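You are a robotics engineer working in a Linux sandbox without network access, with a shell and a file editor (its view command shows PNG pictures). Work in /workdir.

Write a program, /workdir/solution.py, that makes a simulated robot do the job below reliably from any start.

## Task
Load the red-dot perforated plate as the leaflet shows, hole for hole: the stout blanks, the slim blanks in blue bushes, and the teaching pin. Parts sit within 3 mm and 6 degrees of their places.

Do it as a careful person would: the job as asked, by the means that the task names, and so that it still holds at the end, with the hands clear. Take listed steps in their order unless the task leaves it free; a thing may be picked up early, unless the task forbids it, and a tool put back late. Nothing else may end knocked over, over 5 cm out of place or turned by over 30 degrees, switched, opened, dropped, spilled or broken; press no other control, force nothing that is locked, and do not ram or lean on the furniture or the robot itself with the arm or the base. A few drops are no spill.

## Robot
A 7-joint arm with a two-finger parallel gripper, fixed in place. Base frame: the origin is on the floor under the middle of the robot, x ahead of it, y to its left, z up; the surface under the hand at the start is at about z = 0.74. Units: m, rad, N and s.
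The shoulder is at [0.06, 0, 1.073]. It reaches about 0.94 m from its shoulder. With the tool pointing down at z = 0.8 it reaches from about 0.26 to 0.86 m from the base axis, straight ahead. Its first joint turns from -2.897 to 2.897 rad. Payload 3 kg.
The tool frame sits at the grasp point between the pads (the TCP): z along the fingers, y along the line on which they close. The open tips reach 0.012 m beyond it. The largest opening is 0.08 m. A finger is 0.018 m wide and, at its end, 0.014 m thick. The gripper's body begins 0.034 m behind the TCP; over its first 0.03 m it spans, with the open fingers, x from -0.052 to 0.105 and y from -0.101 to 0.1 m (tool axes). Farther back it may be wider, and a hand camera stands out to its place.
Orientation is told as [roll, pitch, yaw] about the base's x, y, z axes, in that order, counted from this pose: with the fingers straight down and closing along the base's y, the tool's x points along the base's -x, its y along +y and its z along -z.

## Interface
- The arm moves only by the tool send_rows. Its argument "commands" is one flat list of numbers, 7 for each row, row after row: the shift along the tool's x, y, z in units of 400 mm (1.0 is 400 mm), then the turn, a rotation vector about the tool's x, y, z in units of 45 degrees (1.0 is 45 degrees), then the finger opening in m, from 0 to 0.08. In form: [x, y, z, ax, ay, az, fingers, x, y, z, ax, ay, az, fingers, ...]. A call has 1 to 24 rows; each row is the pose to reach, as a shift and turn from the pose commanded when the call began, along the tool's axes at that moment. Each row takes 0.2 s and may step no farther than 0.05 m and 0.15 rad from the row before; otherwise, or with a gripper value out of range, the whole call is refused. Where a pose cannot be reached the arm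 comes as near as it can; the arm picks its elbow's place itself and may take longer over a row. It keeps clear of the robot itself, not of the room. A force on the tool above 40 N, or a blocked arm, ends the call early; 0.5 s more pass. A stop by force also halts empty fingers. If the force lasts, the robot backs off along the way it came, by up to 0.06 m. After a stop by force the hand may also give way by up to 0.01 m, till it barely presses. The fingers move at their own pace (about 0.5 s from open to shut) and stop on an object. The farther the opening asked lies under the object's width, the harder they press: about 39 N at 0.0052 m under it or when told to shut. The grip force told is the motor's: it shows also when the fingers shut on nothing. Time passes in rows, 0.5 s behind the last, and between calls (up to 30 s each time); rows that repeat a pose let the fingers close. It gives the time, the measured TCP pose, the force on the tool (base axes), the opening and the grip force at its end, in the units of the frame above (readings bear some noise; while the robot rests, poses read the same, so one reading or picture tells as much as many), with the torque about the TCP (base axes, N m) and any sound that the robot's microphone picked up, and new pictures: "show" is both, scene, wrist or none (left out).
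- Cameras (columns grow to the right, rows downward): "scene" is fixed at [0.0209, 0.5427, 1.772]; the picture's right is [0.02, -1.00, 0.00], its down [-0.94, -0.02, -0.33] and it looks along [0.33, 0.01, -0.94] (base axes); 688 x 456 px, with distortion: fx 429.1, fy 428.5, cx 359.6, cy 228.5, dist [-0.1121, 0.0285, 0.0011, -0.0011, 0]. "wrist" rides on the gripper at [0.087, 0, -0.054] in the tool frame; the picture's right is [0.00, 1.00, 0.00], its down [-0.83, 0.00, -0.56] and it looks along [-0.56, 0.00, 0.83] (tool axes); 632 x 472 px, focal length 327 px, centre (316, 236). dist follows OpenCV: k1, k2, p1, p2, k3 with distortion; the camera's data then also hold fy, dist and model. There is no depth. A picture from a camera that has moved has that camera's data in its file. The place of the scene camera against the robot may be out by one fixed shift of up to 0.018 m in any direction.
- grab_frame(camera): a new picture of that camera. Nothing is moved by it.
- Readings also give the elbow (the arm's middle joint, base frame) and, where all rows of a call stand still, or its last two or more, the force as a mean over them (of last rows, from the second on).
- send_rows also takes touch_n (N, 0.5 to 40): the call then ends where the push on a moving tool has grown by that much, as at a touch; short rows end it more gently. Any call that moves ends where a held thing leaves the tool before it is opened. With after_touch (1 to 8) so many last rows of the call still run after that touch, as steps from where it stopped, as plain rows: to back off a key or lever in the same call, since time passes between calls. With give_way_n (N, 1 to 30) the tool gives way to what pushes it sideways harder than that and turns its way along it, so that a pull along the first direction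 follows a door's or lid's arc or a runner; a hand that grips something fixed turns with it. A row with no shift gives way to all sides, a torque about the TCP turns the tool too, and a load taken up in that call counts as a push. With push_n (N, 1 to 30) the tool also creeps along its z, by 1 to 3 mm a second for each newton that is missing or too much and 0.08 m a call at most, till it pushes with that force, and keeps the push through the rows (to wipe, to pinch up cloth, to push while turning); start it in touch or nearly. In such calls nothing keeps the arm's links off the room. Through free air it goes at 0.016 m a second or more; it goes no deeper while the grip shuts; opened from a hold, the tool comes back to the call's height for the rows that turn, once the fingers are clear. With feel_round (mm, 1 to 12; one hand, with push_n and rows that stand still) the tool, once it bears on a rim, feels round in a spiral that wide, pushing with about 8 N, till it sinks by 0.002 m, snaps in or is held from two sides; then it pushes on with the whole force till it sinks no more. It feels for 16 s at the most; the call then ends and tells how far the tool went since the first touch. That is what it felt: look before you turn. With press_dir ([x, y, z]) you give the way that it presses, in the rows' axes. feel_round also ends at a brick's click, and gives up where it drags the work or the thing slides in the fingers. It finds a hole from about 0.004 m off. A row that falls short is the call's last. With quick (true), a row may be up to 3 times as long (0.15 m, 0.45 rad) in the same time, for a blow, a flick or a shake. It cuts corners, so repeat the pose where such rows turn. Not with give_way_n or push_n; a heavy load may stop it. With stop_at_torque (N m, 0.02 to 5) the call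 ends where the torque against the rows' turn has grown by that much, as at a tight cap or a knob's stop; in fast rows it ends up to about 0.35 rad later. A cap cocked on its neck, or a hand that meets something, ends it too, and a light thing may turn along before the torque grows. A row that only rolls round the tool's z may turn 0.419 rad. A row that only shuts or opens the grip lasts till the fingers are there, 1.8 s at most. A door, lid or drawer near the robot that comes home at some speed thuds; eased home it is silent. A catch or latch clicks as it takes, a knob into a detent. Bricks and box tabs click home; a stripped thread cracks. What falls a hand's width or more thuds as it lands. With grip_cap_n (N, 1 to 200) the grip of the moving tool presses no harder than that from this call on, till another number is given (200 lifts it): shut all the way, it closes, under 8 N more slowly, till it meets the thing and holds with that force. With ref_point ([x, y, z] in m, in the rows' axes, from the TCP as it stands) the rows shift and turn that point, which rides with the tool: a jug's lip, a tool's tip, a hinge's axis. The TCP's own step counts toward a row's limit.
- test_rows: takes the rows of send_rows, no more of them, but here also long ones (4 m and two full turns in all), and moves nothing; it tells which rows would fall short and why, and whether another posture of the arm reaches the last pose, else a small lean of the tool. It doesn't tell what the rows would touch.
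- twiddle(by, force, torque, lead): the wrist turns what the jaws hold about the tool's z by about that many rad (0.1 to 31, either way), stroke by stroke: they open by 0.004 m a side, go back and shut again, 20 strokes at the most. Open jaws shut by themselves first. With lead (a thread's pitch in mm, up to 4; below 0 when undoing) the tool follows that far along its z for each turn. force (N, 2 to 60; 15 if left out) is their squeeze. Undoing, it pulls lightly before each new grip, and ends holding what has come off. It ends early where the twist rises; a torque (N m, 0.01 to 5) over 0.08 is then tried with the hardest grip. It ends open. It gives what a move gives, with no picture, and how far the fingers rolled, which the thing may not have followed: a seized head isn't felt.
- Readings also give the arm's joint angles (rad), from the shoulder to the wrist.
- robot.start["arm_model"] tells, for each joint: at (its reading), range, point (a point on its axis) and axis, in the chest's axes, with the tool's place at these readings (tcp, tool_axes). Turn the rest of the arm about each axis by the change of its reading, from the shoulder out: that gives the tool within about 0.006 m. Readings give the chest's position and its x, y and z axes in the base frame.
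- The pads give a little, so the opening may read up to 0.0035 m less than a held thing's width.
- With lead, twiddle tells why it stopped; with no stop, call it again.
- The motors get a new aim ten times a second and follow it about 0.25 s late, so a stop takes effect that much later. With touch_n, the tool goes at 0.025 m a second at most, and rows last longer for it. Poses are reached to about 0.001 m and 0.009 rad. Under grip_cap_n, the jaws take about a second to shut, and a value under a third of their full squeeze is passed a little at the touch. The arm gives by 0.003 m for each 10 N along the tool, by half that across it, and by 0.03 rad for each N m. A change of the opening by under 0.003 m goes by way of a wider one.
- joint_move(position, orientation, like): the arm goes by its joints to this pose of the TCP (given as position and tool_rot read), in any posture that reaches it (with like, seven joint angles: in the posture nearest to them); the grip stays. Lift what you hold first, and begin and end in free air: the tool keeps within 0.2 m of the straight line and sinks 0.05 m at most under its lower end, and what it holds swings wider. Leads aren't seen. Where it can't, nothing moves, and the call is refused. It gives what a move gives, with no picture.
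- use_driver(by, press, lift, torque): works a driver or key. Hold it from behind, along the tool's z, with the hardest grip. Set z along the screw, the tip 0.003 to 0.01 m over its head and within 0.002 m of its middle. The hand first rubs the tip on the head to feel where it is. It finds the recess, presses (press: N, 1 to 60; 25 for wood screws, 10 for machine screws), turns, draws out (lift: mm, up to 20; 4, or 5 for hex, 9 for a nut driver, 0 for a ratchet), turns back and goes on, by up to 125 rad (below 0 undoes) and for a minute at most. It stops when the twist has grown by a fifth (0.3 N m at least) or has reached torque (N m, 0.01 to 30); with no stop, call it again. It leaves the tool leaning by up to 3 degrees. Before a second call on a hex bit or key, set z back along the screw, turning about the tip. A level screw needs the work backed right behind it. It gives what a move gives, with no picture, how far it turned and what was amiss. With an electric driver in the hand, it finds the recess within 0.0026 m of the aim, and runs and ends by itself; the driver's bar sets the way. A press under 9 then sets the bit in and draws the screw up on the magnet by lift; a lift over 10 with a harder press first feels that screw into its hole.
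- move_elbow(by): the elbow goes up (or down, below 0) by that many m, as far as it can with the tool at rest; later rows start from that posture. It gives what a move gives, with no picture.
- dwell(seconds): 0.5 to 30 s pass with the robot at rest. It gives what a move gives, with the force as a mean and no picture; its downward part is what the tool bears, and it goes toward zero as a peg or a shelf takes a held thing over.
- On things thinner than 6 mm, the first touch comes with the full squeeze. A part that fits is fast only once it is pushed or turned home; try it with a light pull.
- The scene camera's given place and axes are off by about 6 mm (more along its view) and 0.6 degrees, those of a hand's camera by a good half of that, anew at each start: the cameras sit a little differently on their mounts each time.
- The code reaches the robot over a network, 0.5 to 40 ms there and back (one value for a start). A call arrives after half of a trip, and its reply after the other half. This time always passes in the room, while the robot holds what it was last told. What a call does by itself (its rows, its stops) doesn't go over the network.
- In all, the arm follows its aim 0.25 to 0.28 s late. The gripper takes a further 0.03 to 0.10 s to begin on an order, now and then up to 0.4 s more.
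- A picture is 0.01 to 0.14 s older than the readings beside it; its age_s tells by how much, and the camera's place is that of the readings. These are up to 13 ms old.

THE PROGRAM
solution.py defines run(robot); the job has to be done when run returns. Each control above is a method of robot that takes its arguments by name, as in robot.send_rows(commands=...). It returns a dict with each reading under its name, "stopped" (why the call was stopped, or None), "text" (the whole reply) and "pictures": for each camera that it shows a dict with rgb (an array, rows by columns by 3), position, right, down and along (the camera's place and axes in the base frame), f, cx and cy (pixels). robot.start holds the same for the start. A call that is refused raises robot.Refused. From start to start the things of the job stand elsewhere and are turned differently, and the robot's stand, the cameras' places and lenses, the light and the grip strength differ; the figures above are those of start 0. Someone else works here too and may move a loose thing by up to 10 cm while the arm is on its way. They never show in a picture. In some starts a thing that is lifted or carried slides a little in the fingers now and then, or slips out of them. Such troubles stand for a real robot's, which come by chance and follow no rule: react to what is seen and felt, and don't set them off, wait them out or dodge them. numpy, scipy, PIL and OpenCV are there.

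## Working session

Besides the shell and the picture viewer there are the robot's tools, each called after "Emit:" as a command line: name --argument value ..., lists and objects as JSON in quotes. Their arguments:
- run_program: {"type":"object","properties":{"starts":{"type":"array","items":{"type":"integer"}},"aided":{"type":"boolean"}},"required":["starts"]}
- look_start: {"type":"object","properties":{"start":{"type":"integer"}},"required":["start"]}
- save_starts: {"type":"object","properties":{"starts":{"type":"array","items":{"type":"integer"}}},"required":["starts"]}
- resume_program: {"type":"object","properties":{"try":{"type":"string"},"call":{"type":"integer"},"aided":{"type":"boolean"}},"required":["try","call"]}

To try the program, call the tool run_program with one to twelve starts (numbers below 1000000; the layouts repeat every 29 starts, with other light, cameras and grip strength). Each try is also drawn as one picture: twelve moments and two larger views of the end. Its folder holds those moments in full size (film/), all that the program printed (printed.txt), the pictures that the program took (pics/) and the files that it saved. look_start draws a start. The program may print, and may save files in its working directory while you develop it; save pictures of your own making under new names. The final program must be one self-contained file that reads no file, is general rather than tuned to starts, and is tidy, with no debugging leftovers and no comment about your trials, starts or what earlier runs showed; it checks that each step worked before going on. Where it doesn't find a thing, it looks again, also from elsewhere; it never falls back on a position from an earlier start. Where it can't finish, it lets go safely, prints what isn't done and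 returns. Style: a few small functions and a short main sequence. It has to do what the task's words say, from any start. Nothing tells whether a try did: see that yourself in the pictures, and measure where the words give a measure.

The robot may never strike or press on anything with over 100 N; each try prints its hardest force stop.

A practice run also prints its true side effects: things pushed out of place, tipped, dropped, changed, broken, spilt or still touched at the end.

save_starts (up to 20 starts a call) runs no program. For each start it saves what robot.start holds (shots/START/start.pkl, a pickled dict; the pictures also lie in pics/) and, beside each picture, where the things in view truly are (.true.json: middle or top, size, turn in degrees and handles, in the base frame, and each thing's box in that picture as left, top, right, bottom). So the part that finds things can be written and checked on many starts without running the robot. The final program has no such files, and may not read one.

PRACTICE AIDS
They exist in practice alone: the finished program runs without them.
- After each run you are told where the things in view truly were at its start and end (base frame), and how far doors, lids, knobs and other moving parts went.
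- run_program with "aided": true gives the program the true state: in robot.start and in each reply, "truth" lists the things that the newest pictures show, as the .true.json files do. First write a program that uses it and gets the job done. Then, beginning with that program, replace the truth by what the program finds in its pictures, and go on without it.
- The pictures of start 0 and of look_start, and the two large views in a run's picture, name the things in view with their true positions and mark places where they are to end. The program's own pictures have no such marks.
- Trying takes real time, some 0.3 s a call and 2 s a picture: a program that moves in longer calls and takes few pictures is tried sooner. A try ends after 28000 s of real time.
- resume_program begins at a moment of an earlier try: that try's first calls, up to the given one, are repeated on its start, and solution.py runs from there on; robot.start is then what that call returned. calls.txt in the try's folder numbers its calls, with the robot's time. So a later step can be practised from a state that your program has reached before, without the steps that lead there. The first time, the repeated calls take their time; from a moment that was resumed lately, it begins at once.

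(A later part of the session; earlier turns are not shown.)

```bash
cd /workdir && ls && cat stub.py && sed -n 1,330p main.py
```

```text
__pycache__
base.py
calls.py
cmd_.py
data.py
dev.py
ed.py
ex.py
held.py
lay.py
main.py
mont.py
off.py
pics
pl.py
rounds.py
runs
see.py
shots
sm.sh
solution.py
start0
stub.py
t1.py
t10.py
t11.py
t12.py
t13.py
t14.py
t15.py
t2.py
t3.py
t4.py
t5.py
t6.py
t7.py
t8.py
t9.py
tmp
watch.py
import sys; sys.path.insert(0,'/workdir')
import importlib,main,dev
def run(robot):
    importlib.reload(main); importlib.reload(dev); dev.run(main,robot)
"""Loads the red-dot perforated plate as the leaflet shows.

The hand's camera is calibrated on the plate's holes. Everything else is found by fitting known outlines to its
pictures. A pose of the tool is (x, y, z, yaw, pitch); the fingers always close along a level line.
"""
from dataclasses import dataclass, field, replace

import cv2
import numpy as np
from scipy.optimize import least_squares
from scipy.spatial.transform import Rotation


class Mishap(Exception):
    """A step did not go as planned."""


# ---------------------------------------------------------------- geometry

UP = np.array([0.0, 0.0, 1.0])
TOOL_DOWN = np.diag([-1.0, 1.0, -1.0])
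SHOULDER = np.array([0.06, 0.0, 1.073])


def turned(yaw, pitch=0.0):
    return Rotation.from_euler('yz', np.stack(np.broadcast_arrays(pitch, yaw), -1)).as_matrix()


def unit(v):
    return v / (np.linalg.norm(v, axis=-1, keepdims=True) + 1e-12)


def wrap(angle):
    return (angle + np.pi) % (2 * np.pi) - np.pi


def azimuth(p):
    return np.arctan2(p[..., 1] - SHOULDER[1], p[..., 0] - SHOULDER[0])


def polar(az, radius, z):
    return np.array([SHOULDER[0] + radius * np.cos(az), SHOULDER[1] + radius * np.sin(az), z])


def circle(n):
    a = np.arange(n) * 2 * np.pi / n
    return np.c_[np.cos(a), np.sin(a), np.zeros(n)]


def box(x, y, z, step=np.inf):
    """Points on the faces of a box (in mm), the corners alone unless a step is given."""
    lines = [np.linspace(a, b, int(abs(b - a) / step) + 2) for a, b in (x, y, z)]
    points = np.stack(np.meshgrid(*lines), -1).reshape(-1, 3)
    return points[((points == points.min(0)) | (points == points.max(0))).any(1)] / 1000


def lathe(*rings):
    """Points of a turned piece, from rings given as (height, radius) in mm."""
    return np.concatenate([circle(32) * r + h * UP for h, r in rings]) / 1000


# ---------------------------------------------------------------- the things of the job

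# Each thing is a list of convex pieces. A part stands on its foot, the end that goes into the hole. The plate is
# counted from the middle of its rims, the leaflet and its "from above" panel from the red dot on that panel.
SHAPES = {
    'stout': [lathe((0, 5.4), (1.3, 6.72), (98.8, 6.72), (100, 5.6))],
    'bush': [lathe((0, 5.1), (1.8, 6.8), (21.5, 6.8)), lathe((21.5, 10.33), (32.7, 10.33), (33.2, 9.85))],
    'slim': [lathe((0, 3), (0.9, 3.82), (79.1, 3.82), (80, 3))],
    'pin': [lathe((0, 5.2), (1.5, 6.65), (27, 6.65)), lathe((27, 7.5), (30, 10.1), (67.7, 10.1), (69.6, 8.2))],
    'narrow holder': [box((-90, 90), (-35, 35), (30, 30))],
    'wide holder': [box((-90, 90), (-45, 45), (30, 30))],
    'plate': [box((-120, 120), (-95, 95), (-39.3, -27.3)), box((-95, 95), (-75, 75), (-27.3, 0.7))],
    'panel': [box((-5.5, 125.5), (-5.3, 98.2), (0, 0))],
    'leaflet': [box((-277, 146), (w, w + 6), (-300 * (w > 270), 0)) for w in range(-24, 282, 6)]}


@dataclass(frozen=True)
class Part:
    length: float
    width: float  # where it is gripped
    grip: float  # height of that place above the foot
    sink: float  # depth of the foot under the plate's rims when it is home
    mouth: float = 0.0  # height over the rims of the opening that takes it
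    lean: float = np.pi / 2  # from upright, when it lies


PARTS = {'stout': Part(0.100, 0.014, 0.081, 0.0243),  # in the order of the leaflet's steps
         'bush': Part(0.033, 0.021, 0.0275, 0.0208, lean=1.42),
         'slim': Part(0.080, 0.008, 0.061, 0.0243, mouth=0.0122),
         'pin': Part(0.082, 0.021, 0.056, 0.0243)}
HOLES = np.array([[(c - 3) * 0.023, (r - 2.5) * 0.0234, 0.0] for r in range(6) for c in range(7)])
HOLE_RADIUS = 0.0075
RED_DOT = np.array([-0.087, -0.0673, 0.0])
RIM = 0.0393  # over the bench
PANEL_SCALE, PANEL_DOT, PANEL_SLOPE = 0.69, 0.022, 1.05


@dataclass(eq=False)
class Body:
    kind: str
    at: np.ndarray
    axes: np.ndarray
    floor: float = 0.0  # what is lower than this is hidden
    score: float = 0.0  # share of its outline that the pictures show
    reach_down: float = 0.0  # how much nearer to its foot than usual a part is gripped

    def place(self, points):
        return self.at + points @ self.axes.T

    def along(self, height):
        return self.at + self.axes[:, 2] * height

    def moved(self, step):
        return replace(self, at=self.at + step[:3], axes=Rotation.from_rotvec(step[3:]).as_matrix() @ self.axes)

    @property
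    def grip(self):
        return PARTS[self.kind].grip - self.reach_down

    @property
    def middle(self):
        return self.along(PARTS[self.kind].length / 2) if self.kind in PARTS else self.at


@dataclass
class Scene:
    plate: Body = None
    leaflet: Body = None
    plan: list = field(default_factory=list)  # (kind, hole) in the order of loading
    filled: list = field(default_factory=list)
    holders: list = field(default_factory=list)
    loose: list = field(default_factory=list)
    missed: list = field(default_factory=list)  # (part, pose) of grasps that failed
    spot: np.ndarray = None  # a free place on the bench

    @property
    def bench(self):
        return self.plate.at[2] - RIM

    @property
    def empty(self):
        return [place for place in self.plan if place not in self.filled]

    @property
    def seated(self):
        return [self.seat(*place) for place in self.filled]

    def seat(self, kind, hole):
        """The part as it is to stand in that hole."""
        foot = self.plate.place(HOLES[hole]) - PARTS[kind].sink * UP
        return Body(kind, foot, np.eye(3), self.plate.at[2] + PARTS[kind].mouth)

    def misses(self, part):
        return [pose for other, pose in self.missed if np.linalg.norm(other.middle - part.middle) < 0.008]

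    def relief(self, margin=0.0, without=None):
        """Gives a function that tells how high things stand within the margin of any points."""
        def cells(points):
            return (points[..., :2] * 1000 + [500.5, 1300.5]).astype(np.int32)

        heights = np.full((2600, 1900), self.bench, np.float32)
        things = [self.plate, self.leaflet] + self.holders + self.seated + self.loose
        pieces = [t.place(p) for t in things if t is not without for p in SHAPES[t.kind]]
        pieces += [t.place(lathe((70, 4), (82, 4))) for t in things if t is not without and t.kind == 'pin']
        for piece in sorted(pieces, key=lambda p: p[:, 2].max()):
            hull = cv2.convexHull(cells(piece))
            cv2.fillConvexPoly(heights, hull, piece[:, 2].max())
            cv2.polylines(heights, [hull], True, piece[:, 2].max(), max(1, int(2000 * margin)))
        return lambda points: heights.take(cells(points) @ np.int32([1, 1900]), mode='clip')


# ---------------------------------------------------------------- pictures

CAMERA_AT = np.array([0.087, 0.0, -0.054])
CAMERA_ALONG = np.array([-0.563, 0.0, 0.8265])
INK = {'bush': (0, -1.5, 1.5), 'pin': (-0.3, -0.5, -0.2), 'panel': (-0.2, -0.2, -0.2),
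       'narrow holder': (0.6, 0.2, 0.4), 'wide holder': (0.6, 0.2, 0.4)}


def fingers(opening, step=np.inf):
    h = opening * 500
    one = [box((-9, 9), (h, h + 15), (-8, 12), step), box((-10, 10), (h + 2, h + 21), (-21, -8), step),
           box((-11, 11), (h + 2, h + 27), (-36, -21), step)]
    return one + [piece * [1, -1, 1] for piece in one]


def sample(image, uv):
    flat = uv.reshape(-1, 2).astype(np.float32)
    grid = np.concatenate([flat, np.zeros((1024 - len(flat) % 1024, 2), np.float32)]).reshape(-1, 1024, 2)
    values = cv2.remap(image, grid, None, cv2.INTER_LINEAR).reshape((-1,) + image.shape[2:])
    return values[:len(flat)].reshape(uv.shape[:-1] + image.shape[2:])


class View:
    """A picture of the hand's camera. Colours are scaled so that the plate's grey is 100."""

    def __init__(self, picture, arm):
        self.raw = cv2.GaussianBlur(picture['rgb'].astype(np.float32), (0, 0), 0.7)
        self.f, self.centre = picture['f'], np.array([picture['cx'], picture['cy']])
        self.told_at = arm.tcp + arm.axes @ CAMERA_AT
        self.told_axes = Rotation.from_matrix([picture[k] for k in ('right', 'down', 'along')]).as_matrix()
        self.remount(arm.mount)
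        self.rgb = self.raw * arm.gain
        hidden = np.zeros(self.raw.shape[:2], np.uint8)
        for piece in fingers(arm.reading['opening']):
            cv2.fillConvexPoly(hidden, cv2.convexHull(self.project(arm.tcp + piece @ arm.axes.T).astype(np.int32)), 1)
        hidden[[0, -1]] = hidden[:, [0, -1]] = 1
        self.clear = 1 - cv2.dilate(hidden, np.ones((9, 9))).astype(np.float32)

    def remount(self, mount):
        self.at = self.told_at + mount[:3] @ self.told_axes
        self.axes = Rotation.from_rotvec(mount[3:]).as_matrix() @ self.told_axes

    def project(self, points):
        c = (points - self.at) @ self.axes.T
        return self.f * c[..., :2] / np.maximum(c[..., 2:], 0.005) + self.centre

    def sees(self, uv):
        return sample(self.clear, uv) > 0.99

    def on_level(self, uv, z):
        ray = np.append((uv - self.centre) / self.f, 1) @ self.axes
        return self.at + ray * (z - self.at[2]) / min(ray[2], -1e-3)

    def red_spots(self, z):
        r, g, b = cv2.split(self.rgb)
        _, _, stats, centres = cv2.connectedComponentsWithStats(np.uint8(r - np.maximum(g, b) > 0.25 * r + 6))
        return [self.on_level(c, z) for c, s in zip(centres[1:], stats[1:]) if 8 <= s[4] <= 2500]


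def tinted(kind, views, points):
    """For each point, the share of the views in which it has the colour of that kind of thing."""
    votes = looks = 0
    for view in views:
        uv = view.project(points)
        (r, g, b), seen = np.moveaxis(sample(view.rgb, uv), -1, 0), view.sees(uv)
        blue, dark, green = b > 1.3 * g + 2, g + b < 55, 2 * g > 1.1 * (r + b)
        grey = ~(blue | dark | green)
        tints = {'bush': blue, 'pin': dark, 'bench': green & ~dark, 'stout': grey, 'slim': grey}
        votes, looks = votes + (seen & tints.get(kind, grey & (g > 90))), looks + seen
    return votes / (looks + 0.2)


def nearest(views, body, count):
    """The views that show the body best."""
    return sorted(views, key=lambda v: np.linalg.norm(v.at - body.at) + ~v.sees(v.project(body.middle)))[:count]


def outline(view, body, spacing=2):
    """Points of the body's silhouette that the view can show, with their outward normals in the picture."""
    points, normals, rims = [], [], []
    for piece in SHAPES[body.kind]:
        corners = body.place(piece)
        flat = view.project(corners).astype(np.float32)
        a = cv2.convexHull(flat, returnPoints=False).ravel()
        b = np.roll(a, -1)
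        length = np.linalg.norm(flat[b] - flat[a], axis=1) + 1e-9
        out = (flat[b] - flat[a]) @ [[0, -1], [1, 0]] / length[:, None]
        stops = np.arange(0.5, min(length.sum(), 3000) - 0.1, spacing)
        along = np.interp(stops, np.r_[0, length.cumsum()], np.arange(len(a) + 1))
        k, t = along.astype(int), (along % 1)[:, None]
        points.append(corners[a[k]] * (1 - t) + corners[b[k]] * t)
        normals.append(out[k])
        rims.append((out, (out * flat[a]).sum(1)))
    points, normals = np.concatenate(points), np.concatenate(normals)
    uv = view.project(points)
    keep = view.sees(uv) & (points[:, 2] > body.floor)
    for out, limit in rims:
        keep &= ((uv + normals) @ out.T - limit).max(1) > 0
    return points[keep], normals[keep]


def contrast(kind, inside, outside):
    """How much a colour stands out from its neighbour in the way that this kind of thing does."""
    step = inside - outside
    return (step @ np.float32(INK[kind])).clip(0) if kind in INK else np.sqrt(step ** 2 @ np.float32([0.4] * 3))


def edges(view, body, reach):
    """For each point of the outline: px to the edge in the picture, its strength, px per move of the body, height."""
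    points, normals = outline(view, body)
    offsets = np.arange(-reach - 1.5, reach + 1.6, 0.5)
    colour = sample(view.rgb, view.project(points)[:, None] + normals[:, None] * offsets[:, None])
    rise, offsets = contrast(body.kind, colour[:, :-2], colour[:, 2:]), offsets[1:-1]
    peak = (rise / (1 + (offsets / reach) ** 2))[:, 2:-2].argmax(1) + 2
    near = rise ** 3 * (abs(offsets - offsets[peak, None]) < 1.1) + 1e-9
    strength = rise[np.arange(len(peak)), peak] / (0.04 * colour.mean((1, 2)) + 1.5)
    c, arms = (points - view.at) @ view.axes.T, points - body.at
    push = view.f / c[:, 2:] * np.c_[normals, -(normals * c[:, :2]).sum(1) / c[:, 2]] @ view.axes
    return near @ offsets / near.sum(1), 1 - 1 / (1 + strength ** 2), np.c_[push, np.cross(arms, push)], arms @ body.axes[:, 2]


def fit(body, views, slack, reaches=(6, 4, 3, 3, 3)):
    """Moves the body onto its edges in the views. The columns of slack are its likely moves (shift and turn)."""
    x = np.zeros(slack.shape[1])
    for reach in reaches:
        miss, strength, moves, height = map(np.concatenate, zip(*[edges(v, body.moved(slack @ x), reach) for v in views]))
        moves, step = moves @ slack, 0 * x
        for scale in (reach, reach / 2, reach / 4, reach / 4):
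            weighted = moves.T * strength / (1 + ((miss - moves @ step) / scale) ** 2) ** 2
            step = np.linalg.solve(weighted @ moves + np.eye(len(x)), weighted @ miss - x)
        x += step
    agreement = strength / (1 + (miss - moves @ step) ** 4)
    score = agreement.sum() / (len(miss) + 10)
    if body.kind in PARTS:  # its two ends count as much as its sides
        for end in (height < 0.002, height > SHAPES[body.kind][-1][-1, 2] - 0.002):
            score *= ((agreement[end].sum() + 5 * score + 1e-9) / ((end.sum() + 5) * score + 1e-9)) ** 0.3
    return replace(body.moved(slack @ x), score=score)


def refit(body, views, reaches=(6, 4, 3, 3, 3)):
    """Fits a thing that rests on something."""
    tilt = 0.05 if body.kind in PARTS and abs(body.axes[2, 2]) < 0.9 else 0.001
    return fit(body, views, np.diag([0.002, 0.002, 0.0005 + 0.02 * tilt, tilt, tilt, 0.1]), reaches)


# ---------------------------------------------------------------- the plate and the leaflet

def find_plate(view, bench=0.74):
    """The plate as the best grid of dark holes beside a red spot."""
    web = np.array([[0, 0, 0], [1, 0, 0], [-1, 0, 0], [0, 1, 0], [0, -1, 0]]) * 0.0116
    turns = turned(np.radians(np.arange(360)))
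    points = np.einsum('aij,hkj->ahki', turns, HOLES[:, None] + web - RED_DOT)
    best = Body('plate', UP, np.eye(3))
    for dot in view.red_spots(bench + RIM):
        uv = view.project(dot + points)
        light, seen = sample(view.rgb.mean(2), uv), view.sees(uv).all(2)
        hole, between = light[..., 0], light[..., 1:].min(2)
        score = (seen * ((between > 1.3 * hole + 3) + (between - hole) / (between + hole + 5))).mean(1)
```

```bash
cd /workdir && sed -n 330,640p main.py
```

```text
        score = (seen * ((between > 1.3 * hole + 3) + (between - hole) / (between + hole + 5))).mean(1)
        if score.max() > best.score:
            axes = turns[score.argmax()]
            best = Body('plate', dot - axes @ RED_DOT, axes, score=score.max())
    return best


def hole_centres(view, holes, reach):
    """The px of the middles of those holes whose rims show whole, by their numbers."""
    spokes, radii = circle(32), HOLE_RADIUS + np.linspace(-reach, reach, 41)
    uv = view.project(holes[:, None, None] + spokes[:, None] * radii[:, None])
    light = sample(view.rgb.mean(2), uv)
    rise = np.diff(np.minimum(light, np.median(light[..., -1], axis=1)[:, None, None]), axis=2).clip(0)
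    radii = (radii[1:] + radii[:-1]) / 2
    weight = rise ** 2 * (abs(radii - radii[rise.argmax(2)][..., None]) <= 0.0007) + 1e-9
    rims = (weight * radii).sum(2) / weight.sum(2)
    basis, found = np.c_[spokes[:, :2], np.ones(32)], {}
    for h in np.flatnonzero(view.sees(uv).all((1, 2))):
        miss = np.zeros(32)
        for _ in range(6):
            w = 1 / np.hypot(1, miss / 0.0002)
            x = np.linalg.lstsq(basis * w[:, None], rims[h] * w, rcond=None)[0]
            miss = basis @ x - rims[h]
        if np.mean(abs(miss) < 0.0006) > 0.75 and abs(x[2] - HOLE_RADIUS) < 0.0009:
            found[h] = view.project(holes[h] + [x[0], x[1], 0])
    return found


def calibrate(arm, views):
    """Finds the plate's place, how the camera sits on its mount and its white balance; gives the plate."""
    guesses = [(v, p) for v in views if (p := find_plate(v)).score > 0.7]
    if len(guesses) < 4:
        raise Mishap('the plate does not show well')
    plate = max((p for _, p in guesses), key=lambda p: p.score)
    x = np.r_[arm.mount, plate.at, np.arctan2(plate.axes[1, 0], plate.axes[0, 0])]

    def misses(x):
        holes, out = x[6:9] + HOLES @ turned(x[9]).T, [x[:3] / 0.01, x[3:6] / 0.02]
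        for view, found in seen:
            view.remount(x[:6])
            out += [(view.project(holes[list(found)]) - list(found.values())).ravel()] if found else []
        return np.concatenate(out)

    for reach in (0.004, 0.0025, 0.002):
        seen = [(v, hole_centres(v, p.place(HOLES), reach)) for v, p in guesses]
        x = least_squares(misses, x, loss='soft_l1', f_scale=0.3, x_scale=0.001).x
        plate = Body('plate', x[6:9], turned(x[9]))
        guesses = [(v, plate) for v, _ in guesses]
    webs = [(v, v.project(plate.place(HOLES + [0.0115, 0.0117, 0]))) for v, _ in guesses]
    arm.mount, arm.gain = x[:6], 100 / np.median(np.concatenate([sample(v.raw, uv)[v.sees(uv)] for v, uv in webs]), 0)
    for view in views:
        view.remount(arm.mount)
        view.rgb = view.raw * arm.gain
    return plate


def find_panel(views, plate):
    """The leaflet's picture of the plate from above, as the best dark oblong with a red spot in its corner."""
    slack, slope = np.diag([0.005, 0.005, 0.001, 0.005, 0.005, 0.1]), Rotation.from_euler('x', PANEL_SLOPE).as_matrix()
    guesses = [fit(Body('panel', dot, turned(azimuth(plate.at) - np.pi / 2 + yaw) @ slope), [view], slack, (10, 4))
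               for view in views for dot in view.red_spots(plate.at[2] - RIM + PANEL_DOT)
               if 0.1 < np.linalg.norm(dot - plate.at) < 0.4 for yaw in np.linspace(-0.6, 0.6, 7)]
    panels = [fit(g, views, slack) for g in sorted(guesses, key=lambda g: -g.score)[:8]]
    if not panels or max(p.score for p in panels) < 0.5:
        raise Mishap('the leaflet does not show well')
    return max(panels, key=lambda p: p.score)


def read_plan(views, panel):
    """Which kind of part goes into which hole: a bright disc is a stout blank, a blue ring a bush, a dark disc the pin."""
    radii = np.array([0.002, 0.0055, 0.0125])[:, None, None]
    rings = panel.place(PANEL_SCALE * ((HOLES - RED_DOT)[:, None, None] + circle(12) * radii))
    looks = [[] for _ in HOLES]
    for view in views:
        uv = view.project(rings)
        core, ring, web = np.median(sample(view.rgb, uv) + 1, axis=2).swapaxes(0, 1)
        for h in np.flatnonzero(view.sees(uv).all((1, 2))):
            looks[h].append([core[h, 1] / web[h, 1], ring[h, 1] / web[h, 1], ring[h, 2] / ring[h, 0]])
    if not all(looks):
        raise Mishap('part of the plan is hidden')
    tones = np.array([np.median(seen, axis=0) for seen in looks])
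    core, ring, blue = (tones / np.median(tones, axis=0)).T
    bush = blue > 1.3
    marks = {'stout': ~bush & (core > 1.2) & (ring > 0.85), 'bush': bush, 'slim': bush, 'pin': ~bush & (ring < 0.85)}
    if not all(m.any() for m in marks.values()):
        raise Mishap('the plan cannot be read')
    return [(kind, int(hole)) for kind in PARTS for hole in np.flatnonzero(marks[kind])]


def see_plate(scene, view):
    """Follows small shifts of the plate by those holes that the view shows steeply enough."""
    holes = scene.plate.place(HOLES)
    steep = view.sees(view.project(holes)) & (unit(view.at - holes)[:, 2] > 0.5)
    found = {h: uv for h, uv in hole_centres(view, holes, 0.0035).items() if steep[h]}
    if len(found) < 3 and steep.sum() > 20:
        raise Mishap('the plate is no longer where it was')
    if len(found) < 5:
        return
    seen = np.array([view.on_level(uv, scene.plate.at[2]) for uv in found.values()])

    def shifted(x):
        return scene.plate.moved(np.r_[x[:2], 0, 0, 0, x[2] * 10])

    x = least_squares(lambda x: np.r_[(shifted(x).place(HOLES[list(found)]) - seen).ravel(), 0.3 * x[2]],
                      np.zeros(3), loss='soft_l1', f_scale=0.0002).x
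    scene.plate = shifted(x)


# ---------------------------------------------------------------- loose things

def postures(kind, lying):
    """Ways in which a thing may rest: its axes, and its place from the point of the surface under its middle."""
    if kind not in PARTS:
        return [(axes, 0 * UP) for axes in turned(np.arange(0, np.pi, 0.08))]
    part = PARTS[kind]
    ways = [(np.eye(3), 0 * UP), (np.eye(3), -part.sink * UP)]
    if kind == 'bush':
        ways.append((turned(0, np.pi), part.length * UP))
    if lying:
        for axes in turned(np.arange(0, 2 * np.pi if kind in INK else np.pi, 0.008 / part.length), part.lean):
            ways.append((axes, UP * part.width / 2 - axes[:, 2] * [part.length / 2, part.length / 2, part.grip]))
    return ways


def search(kind, views, cells, bench, lying=False):
    """Tries the thing's outline in each posture on the cells where its colour shows; gives the best for each tile."""
    if kind in PARTS:
        probes = np.outer([0.6, 0.8, 0.45] if kind in INK else [0.6, 0.9, 0.4], UP) * PARTS[kind].length
    else:
        probes = SHAPES[kind][0][::2] * [0.9, 0.75, 1]
    guesses, cells = [], cells[tinted(kind, views, cells + (0.006 if kind in PARTS else 0.03) * UP) > 0.4]
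    for axes, offset in postures(kind, lying):
        fits = cells[cells[:, 2] + offset[2] > bench - 0.001]
        for probe in probes:
            fits = fits[tinted(kind, views, fits + offset + axes @ probe) > 0.55]
        tiles = np.floor(fits / [0.04, 0.04, 0.005]) @ [1, 1e3, 1e6]
        for group in (fits[tiles == tile] for tile in np.unique(tiles)):
            body = Body(kind, group.mean(0) + offset, axes, group[0, 2] - 0.002)
            total, count = np.zeros(len(group)), 5
            for view in nearest(views, body, 4):
                points, normals = outline(view, body, 6 if kind in PARTS else 15)
                uv, gap = view.project(points + (group - group.mean(0))[:, None]), normals * (2 if kind in PARTS else 4)
                rise = contrast(kind, sample(view.rgb, uv - gap), sample(view.rgb, uv + gap))
                total, count = total + (rise / (rise + 15)).sum(1), count + len(points)
            guesses.append(replace(body, at=group[total.argmax()] + offset, score=total.max() / count))
    return guesses


def confirm(guesses, views, known, apart, rounds=12):
    """Fits the best guesses and gives those that the pictures bear out, none too near to another or a known thing."""
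    def meet(a, b):
        return np.hypot(*(a.middle - b.middle)[:2]) < apart

    fitted, guesses = [], sorted(guesses, key=lambda g: -g.score)[:400]
    guesses = [g for g in guesses if not any(meet(g, thing) for thing in known)]
    while guesses and len(fitted) < rounds:
        rivals = [g for g in guesses if meet(g, guesses[0])]
        fitted.append(max((refit(g, nearest(views, g, 6)) for g in rivals[:5]), key=lambda b: b.score))
        guesses = [g for g in guesses if g not in rivals]
    fitted.sort(key=lambda b: -b.score)
    return [b for i, b in enumerate(fitted) if b.score > 0.5 and not any(meet(b, o) for o in fitted[:i])]


def bench_cells(views, scene):
    """A grid of points 2 mm apart round the plate, which of them show bare bench, and which lie within its edges."""
    steps = np.arange(-0.62, 0.62, 0.002)
    grid = scene.plate.place(np.stack(np.meshgrid(steps, steps[120:-140], [-RIM]), -1)[:, :, 0])
    bare = cv2.morphologyEx(np.uint8(tinted('bench', views, grid) > 0.4), cv2.MORPH_OPEN, np.ones((9, 9)))
    within = cv2.fillConvexPoly(0 * bare, cv2.convexHull(cv2.findNonZero(bare)), 1)
    return grid, bare > 0, within > 0


def find_things(views, scene):
    """Fills the scene with the holders, the parts that are home, the loose parts and a free spot."""
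    scene.holders, scene.filled, scene.loose = [], [], []
    grid, bare, within = bench_cells(views, scene)
    cells = grid[::2, ::2][within[::2, ::2] & (scene.relief(0.02)(grid[::2, ::2]) < scene.bench + 0.001)]
    guesses = [g for kind in ('narrow holder', 'wide holder') for g in search(kind, views, cells, scene.bench)]
    scene.holders = confirm(guesses, views, [], 0.06, 5)[:2]
    radius = np.linalg.norm((grid - SHOULDER)[..., :2], axis=-1)
    cells = grid[within & (radius < 0.93) & (scene.relief(0.012)(grid) < scene.bench + 0.041)]
    cells[:, 2] = scene.relief()(cells)
    scene.filled = [place for place in scene.plan if is_home(scene.seat(*place), views)]
    for kind in PARTS:
        wanted, parts = sum(place[0] == kind for place in scene.empty), []
        for lying in (True,) if kind == 'bush' else (False, True):
            if len(parts) < wanted:
                parts = confirm(search(kind, views, cells, scene.bench, lying), views, scene.seated + scene.loose, 0.016)
        scene.loose += parts
    room = cv2.distanceTransform(np.uint8(bare & (scene.relief(0.01)(grid) < scene.bench + 0.001)), cv2.DIST_L2, 5)
    merit = 0.002 * room.clip(0, 65) - 0.2 * abs(radius - 0.5) - 0.1 * np.linalg.norm(grid - scene.plate.at, axis=-1)
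    scene.spot = grid.reshape(-1, 3)[merit.argmax()]


def is_home(seat, views):
    """Whether the part shows in its seat, and no better anywhere above it."""
    slack, views = np.diag([0.0005, 0.0005, 0.0003, 0.01, 0.01, 0]), nearest(views, seat, 6)
    home, *higher = (fit(replace(seat, at=seat.along(h)), views, slack, (4, 3, 3)).score for h in (0, 0.004, 0.007, 0.01))
    return home > max(0.35, max(higher) - 0.05)


# ---------------------------------------------------------------- planning

HAND = np.concatenate([box((-22, 22), (-102, 102), (-46, -34), 6), box((-33, 33), (-104, 104), (-105, -46), 8),
                       box((-53, 97), (-35, 35), (-70, -47), 7), box((-53, 118), (-30, 30), (-105, -68), 8)])
REACH = 0.716  # from the shoulder to the wrist
GAP = 0.008  # by which the fingers open wider than a part
HOVER = 0.033  # height at which things are passed over
MARGINS = {0.012: 0.3, 0.006: 0.7, 0.003: 2, 0.001: 20}  # and the cost of coming that near to anything


def tool_axes(poses):
    return turned(poses[..., 3], poses[..., 4]) @ TOOL_DOWN


def arm_line(poses):
    """Points along the middle of the arm from the hand to the forearm, and the span from shoulder to wrist."""
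    z = tool_axes(poses)[..., 2]
    flange, knuckle = poses[:, :3] - 0.15 * z, poses[:, :3] - 0.207 * z
    back = SHOULDER - knuckle
    wrist = knuckle + 0.088 * unit(back - z * (back * z).sum(1, keepdims=True))
    forearm = [wrist + d * unit(SHOULDER + 0.1 * UP - wrist) for d in (0, 0.05, 0.1, 0.15, 0.2)]
    return np.stack([flange, knuckle] + forearm, 1), np.linalg.norm(wrist - SHOULDER, axis=1)


def carried(poses, points):
    return poses[:, None, :3].astype(np.float32) + np.float32(points) @ np.float32(tool_axes(poses)).swapaxes(1, 2)


def lowest(part, pitch):
    """The height of the tool at which its finger tips just clear what the part stands on or in."""
    return part.floor + 0.0018 + 0.012 * np.cos(pitch) + 0.009 * abs(np.sin(pitch))


def grasp_pose(part, yaw, pitch):
    """The tool's pose that has the part between the pads, with the finger tips clear of what the part rests on."""
    pose = np.stack(np.broadcast_arrays(0, 0, 0, yaw, pitch), -1).astype(float)
    pose[..., :3] = part.along(part.grip) - 0.005 * tool_axes(pose)[..., 2]
    pose[..., 2] = np.maximum(pose[..., 2], lowest(part, pitch) + 0.0017)
    return pose


def crowding(poses, opening, reliefs):
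    """The cost of the nearness of fingers, hand and arm to other things."""
    tips = np.concatenate(fingers(opening, 3.5))
    points = carried(poses, np.r_[tips, HAND]).reshape(-1, 3)
    number, piece = np.divmod(np.arange(len(points), dtype=np.int32), len(tips) + len(HAND))
    line = arm_line(poses)[0]
    cost = 200 * (reliefs[0.05](line) + 0.06 - line[..., 2]).max(1, initial=0)
    for margin, price in MARGINS.items():
        near = points[:, 2] - reliefs[margin](points) < np.float32(margin) * (piece >= len(tips))
        points, number, piece = points[near], number[near], piece[near]
        cost += price * np.bincount(number, minlength=len(poses)) ** 0.15
    return cost


def grasps(part, reliefs, avoid=()):
    """For each angle between tool and part, in steps of 5 degrees: the cost and the pose of its cheapest grasp."""
    axis, az = part.axes[:, 2], azimuth(part.at)
    yaws = np.arange(-1.65, 3.25, 0.1) if abs(axis[2]) > 0.99 else np.arctan2(axis[1], axis[0]) - az + np.pi * np.arange(-2, 4)
    yaws = az + yaws[(yaws > -1.7) & (yaws < 3.3)]
    lean = np.arctan2(axis[0] * np.cos(yaws) + axis[1] * np.sin(yaws), axis[2])
    pitches = wrap(lean[:, None] + np.radians(np.arange(0, 360, 5)))
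    k, angle = np.nonzero(abs(pitches) < 1.0)
    poses = grasp_pose(part, yaws[k], pitches[k, angle])
    span, z = arm_line(poses)[1], tool_axes(poses)[..., 2]
    behind = np.maximum(*(((poses[:, :3] - part.along(h)) * z).sum(1) for h in (0, PARTS[part.kind].length)))
    keep = (span < REACH) & (z @ [np.cos(az), np.sin(az), 0] < 0.45 + 0.6 * span) & (behind < 0.027)
    poses, span, angle = poses[keep], span[keep], angle[keep]
    cost = 2 * poses[:, 4] ** 2 + 0.5 * abs(poses[:, 4]) + 0.05 * (poses[:, 3] - az - 0.6) ** 2 + 30 * (span - 0.68).clip(0)
    cost += crowding(poses, PARTS[part.kind].width + GAP, reliefs)
    for pose in avoid:
        cost += 4 * np.exp(-(((poses - pose) / [0.01, 0.01, 0.01, 0.4, 0.3]) ** 2).sum(1))
    return {angle[i]: (cost[i], poses[i]) for i in np.argsort(-cost)}


def cheapest(picks, places):
    pairs = [(picks[a][0] + places[a][0], picks[a][1], places[a][1]) for a in picks if a in places]
    return min(pairs, key=lambda p: p[0], default=(np.inf, None, None))


def at_rest(part, scene, yaw=0.0, lean=0.0):
    """The part as it would stand or lie on the free spot."""
    part = replace(part, at=scene.spot, axes=turned(yaw, lean), floor=scene.bench - 0.002)
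    bottom = min(part.place(piece)[:, 2].min() for piece in SHAPES[part.kind])
    return part.moved(np.r_[(scene.spot - part.middle)[:2], scene.bench - bottom, 0, 0, 0])


def ways(scene, part, seat):
    """Ever better ways to bring the part toward the seat: cost, the part as it is taken, both poses, and the goal."""
    reliefs = {margin: scene.relief(margin, without=part) for margin in (*MARGINS, 0.05)}
    usual, best = PARTS[part.kind], np.inf
    flipped = replace(part, at=part.along(usual.length), axes=part.axes * [1, -1, -1])
    ends = [part, flipped] if part.kind not in INK and abs(part.axes[2, 2]) < 0.9 else [part]
    homes = grasps(replace(seat, floor=seat.floor - 0.001), reliefs)
    rests = [(0, 0, 0)] + [(yaw, lean, usual.lean) for yaw in np.arange(12) * np.pi / 6 for lean in (usual.lean, 1.85)
                           if lean == usual.lean or part.kind == 'bush']
    for down in np.array([0, 0.15, 0.3] if abs(part.axes[2, 2]) < 0.9 else [0]) * usual.length:
        for way in (replace(end, reach_down=down) for end in ends):
            picks, toll = grasps(way, reliefs, scene.misses(part)), 2 + 2 * (down > 0)
            if down == 0:
                cost, pick, place = cheapest(picks, homes)
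                best = min(best, cost)
                yield cost, way, pick, place, seat
            for yaw, lean, settled in rests:
                if min((cost for cost, _ in picks.values()), default=np.inf) + toll + 3 < best:
                    goal = at_rest(way, scene, yaw, lean)
                    cost, pick, place = cheapest(picks, grasps(goal, reliefs))
                    cost += toll + cheapest(grasps(at_rest(part, scene, yaw, settled), reliefs), homes)[0]
                    best = min(best, cost)
                    yield cost, way, pick, place, goal
```

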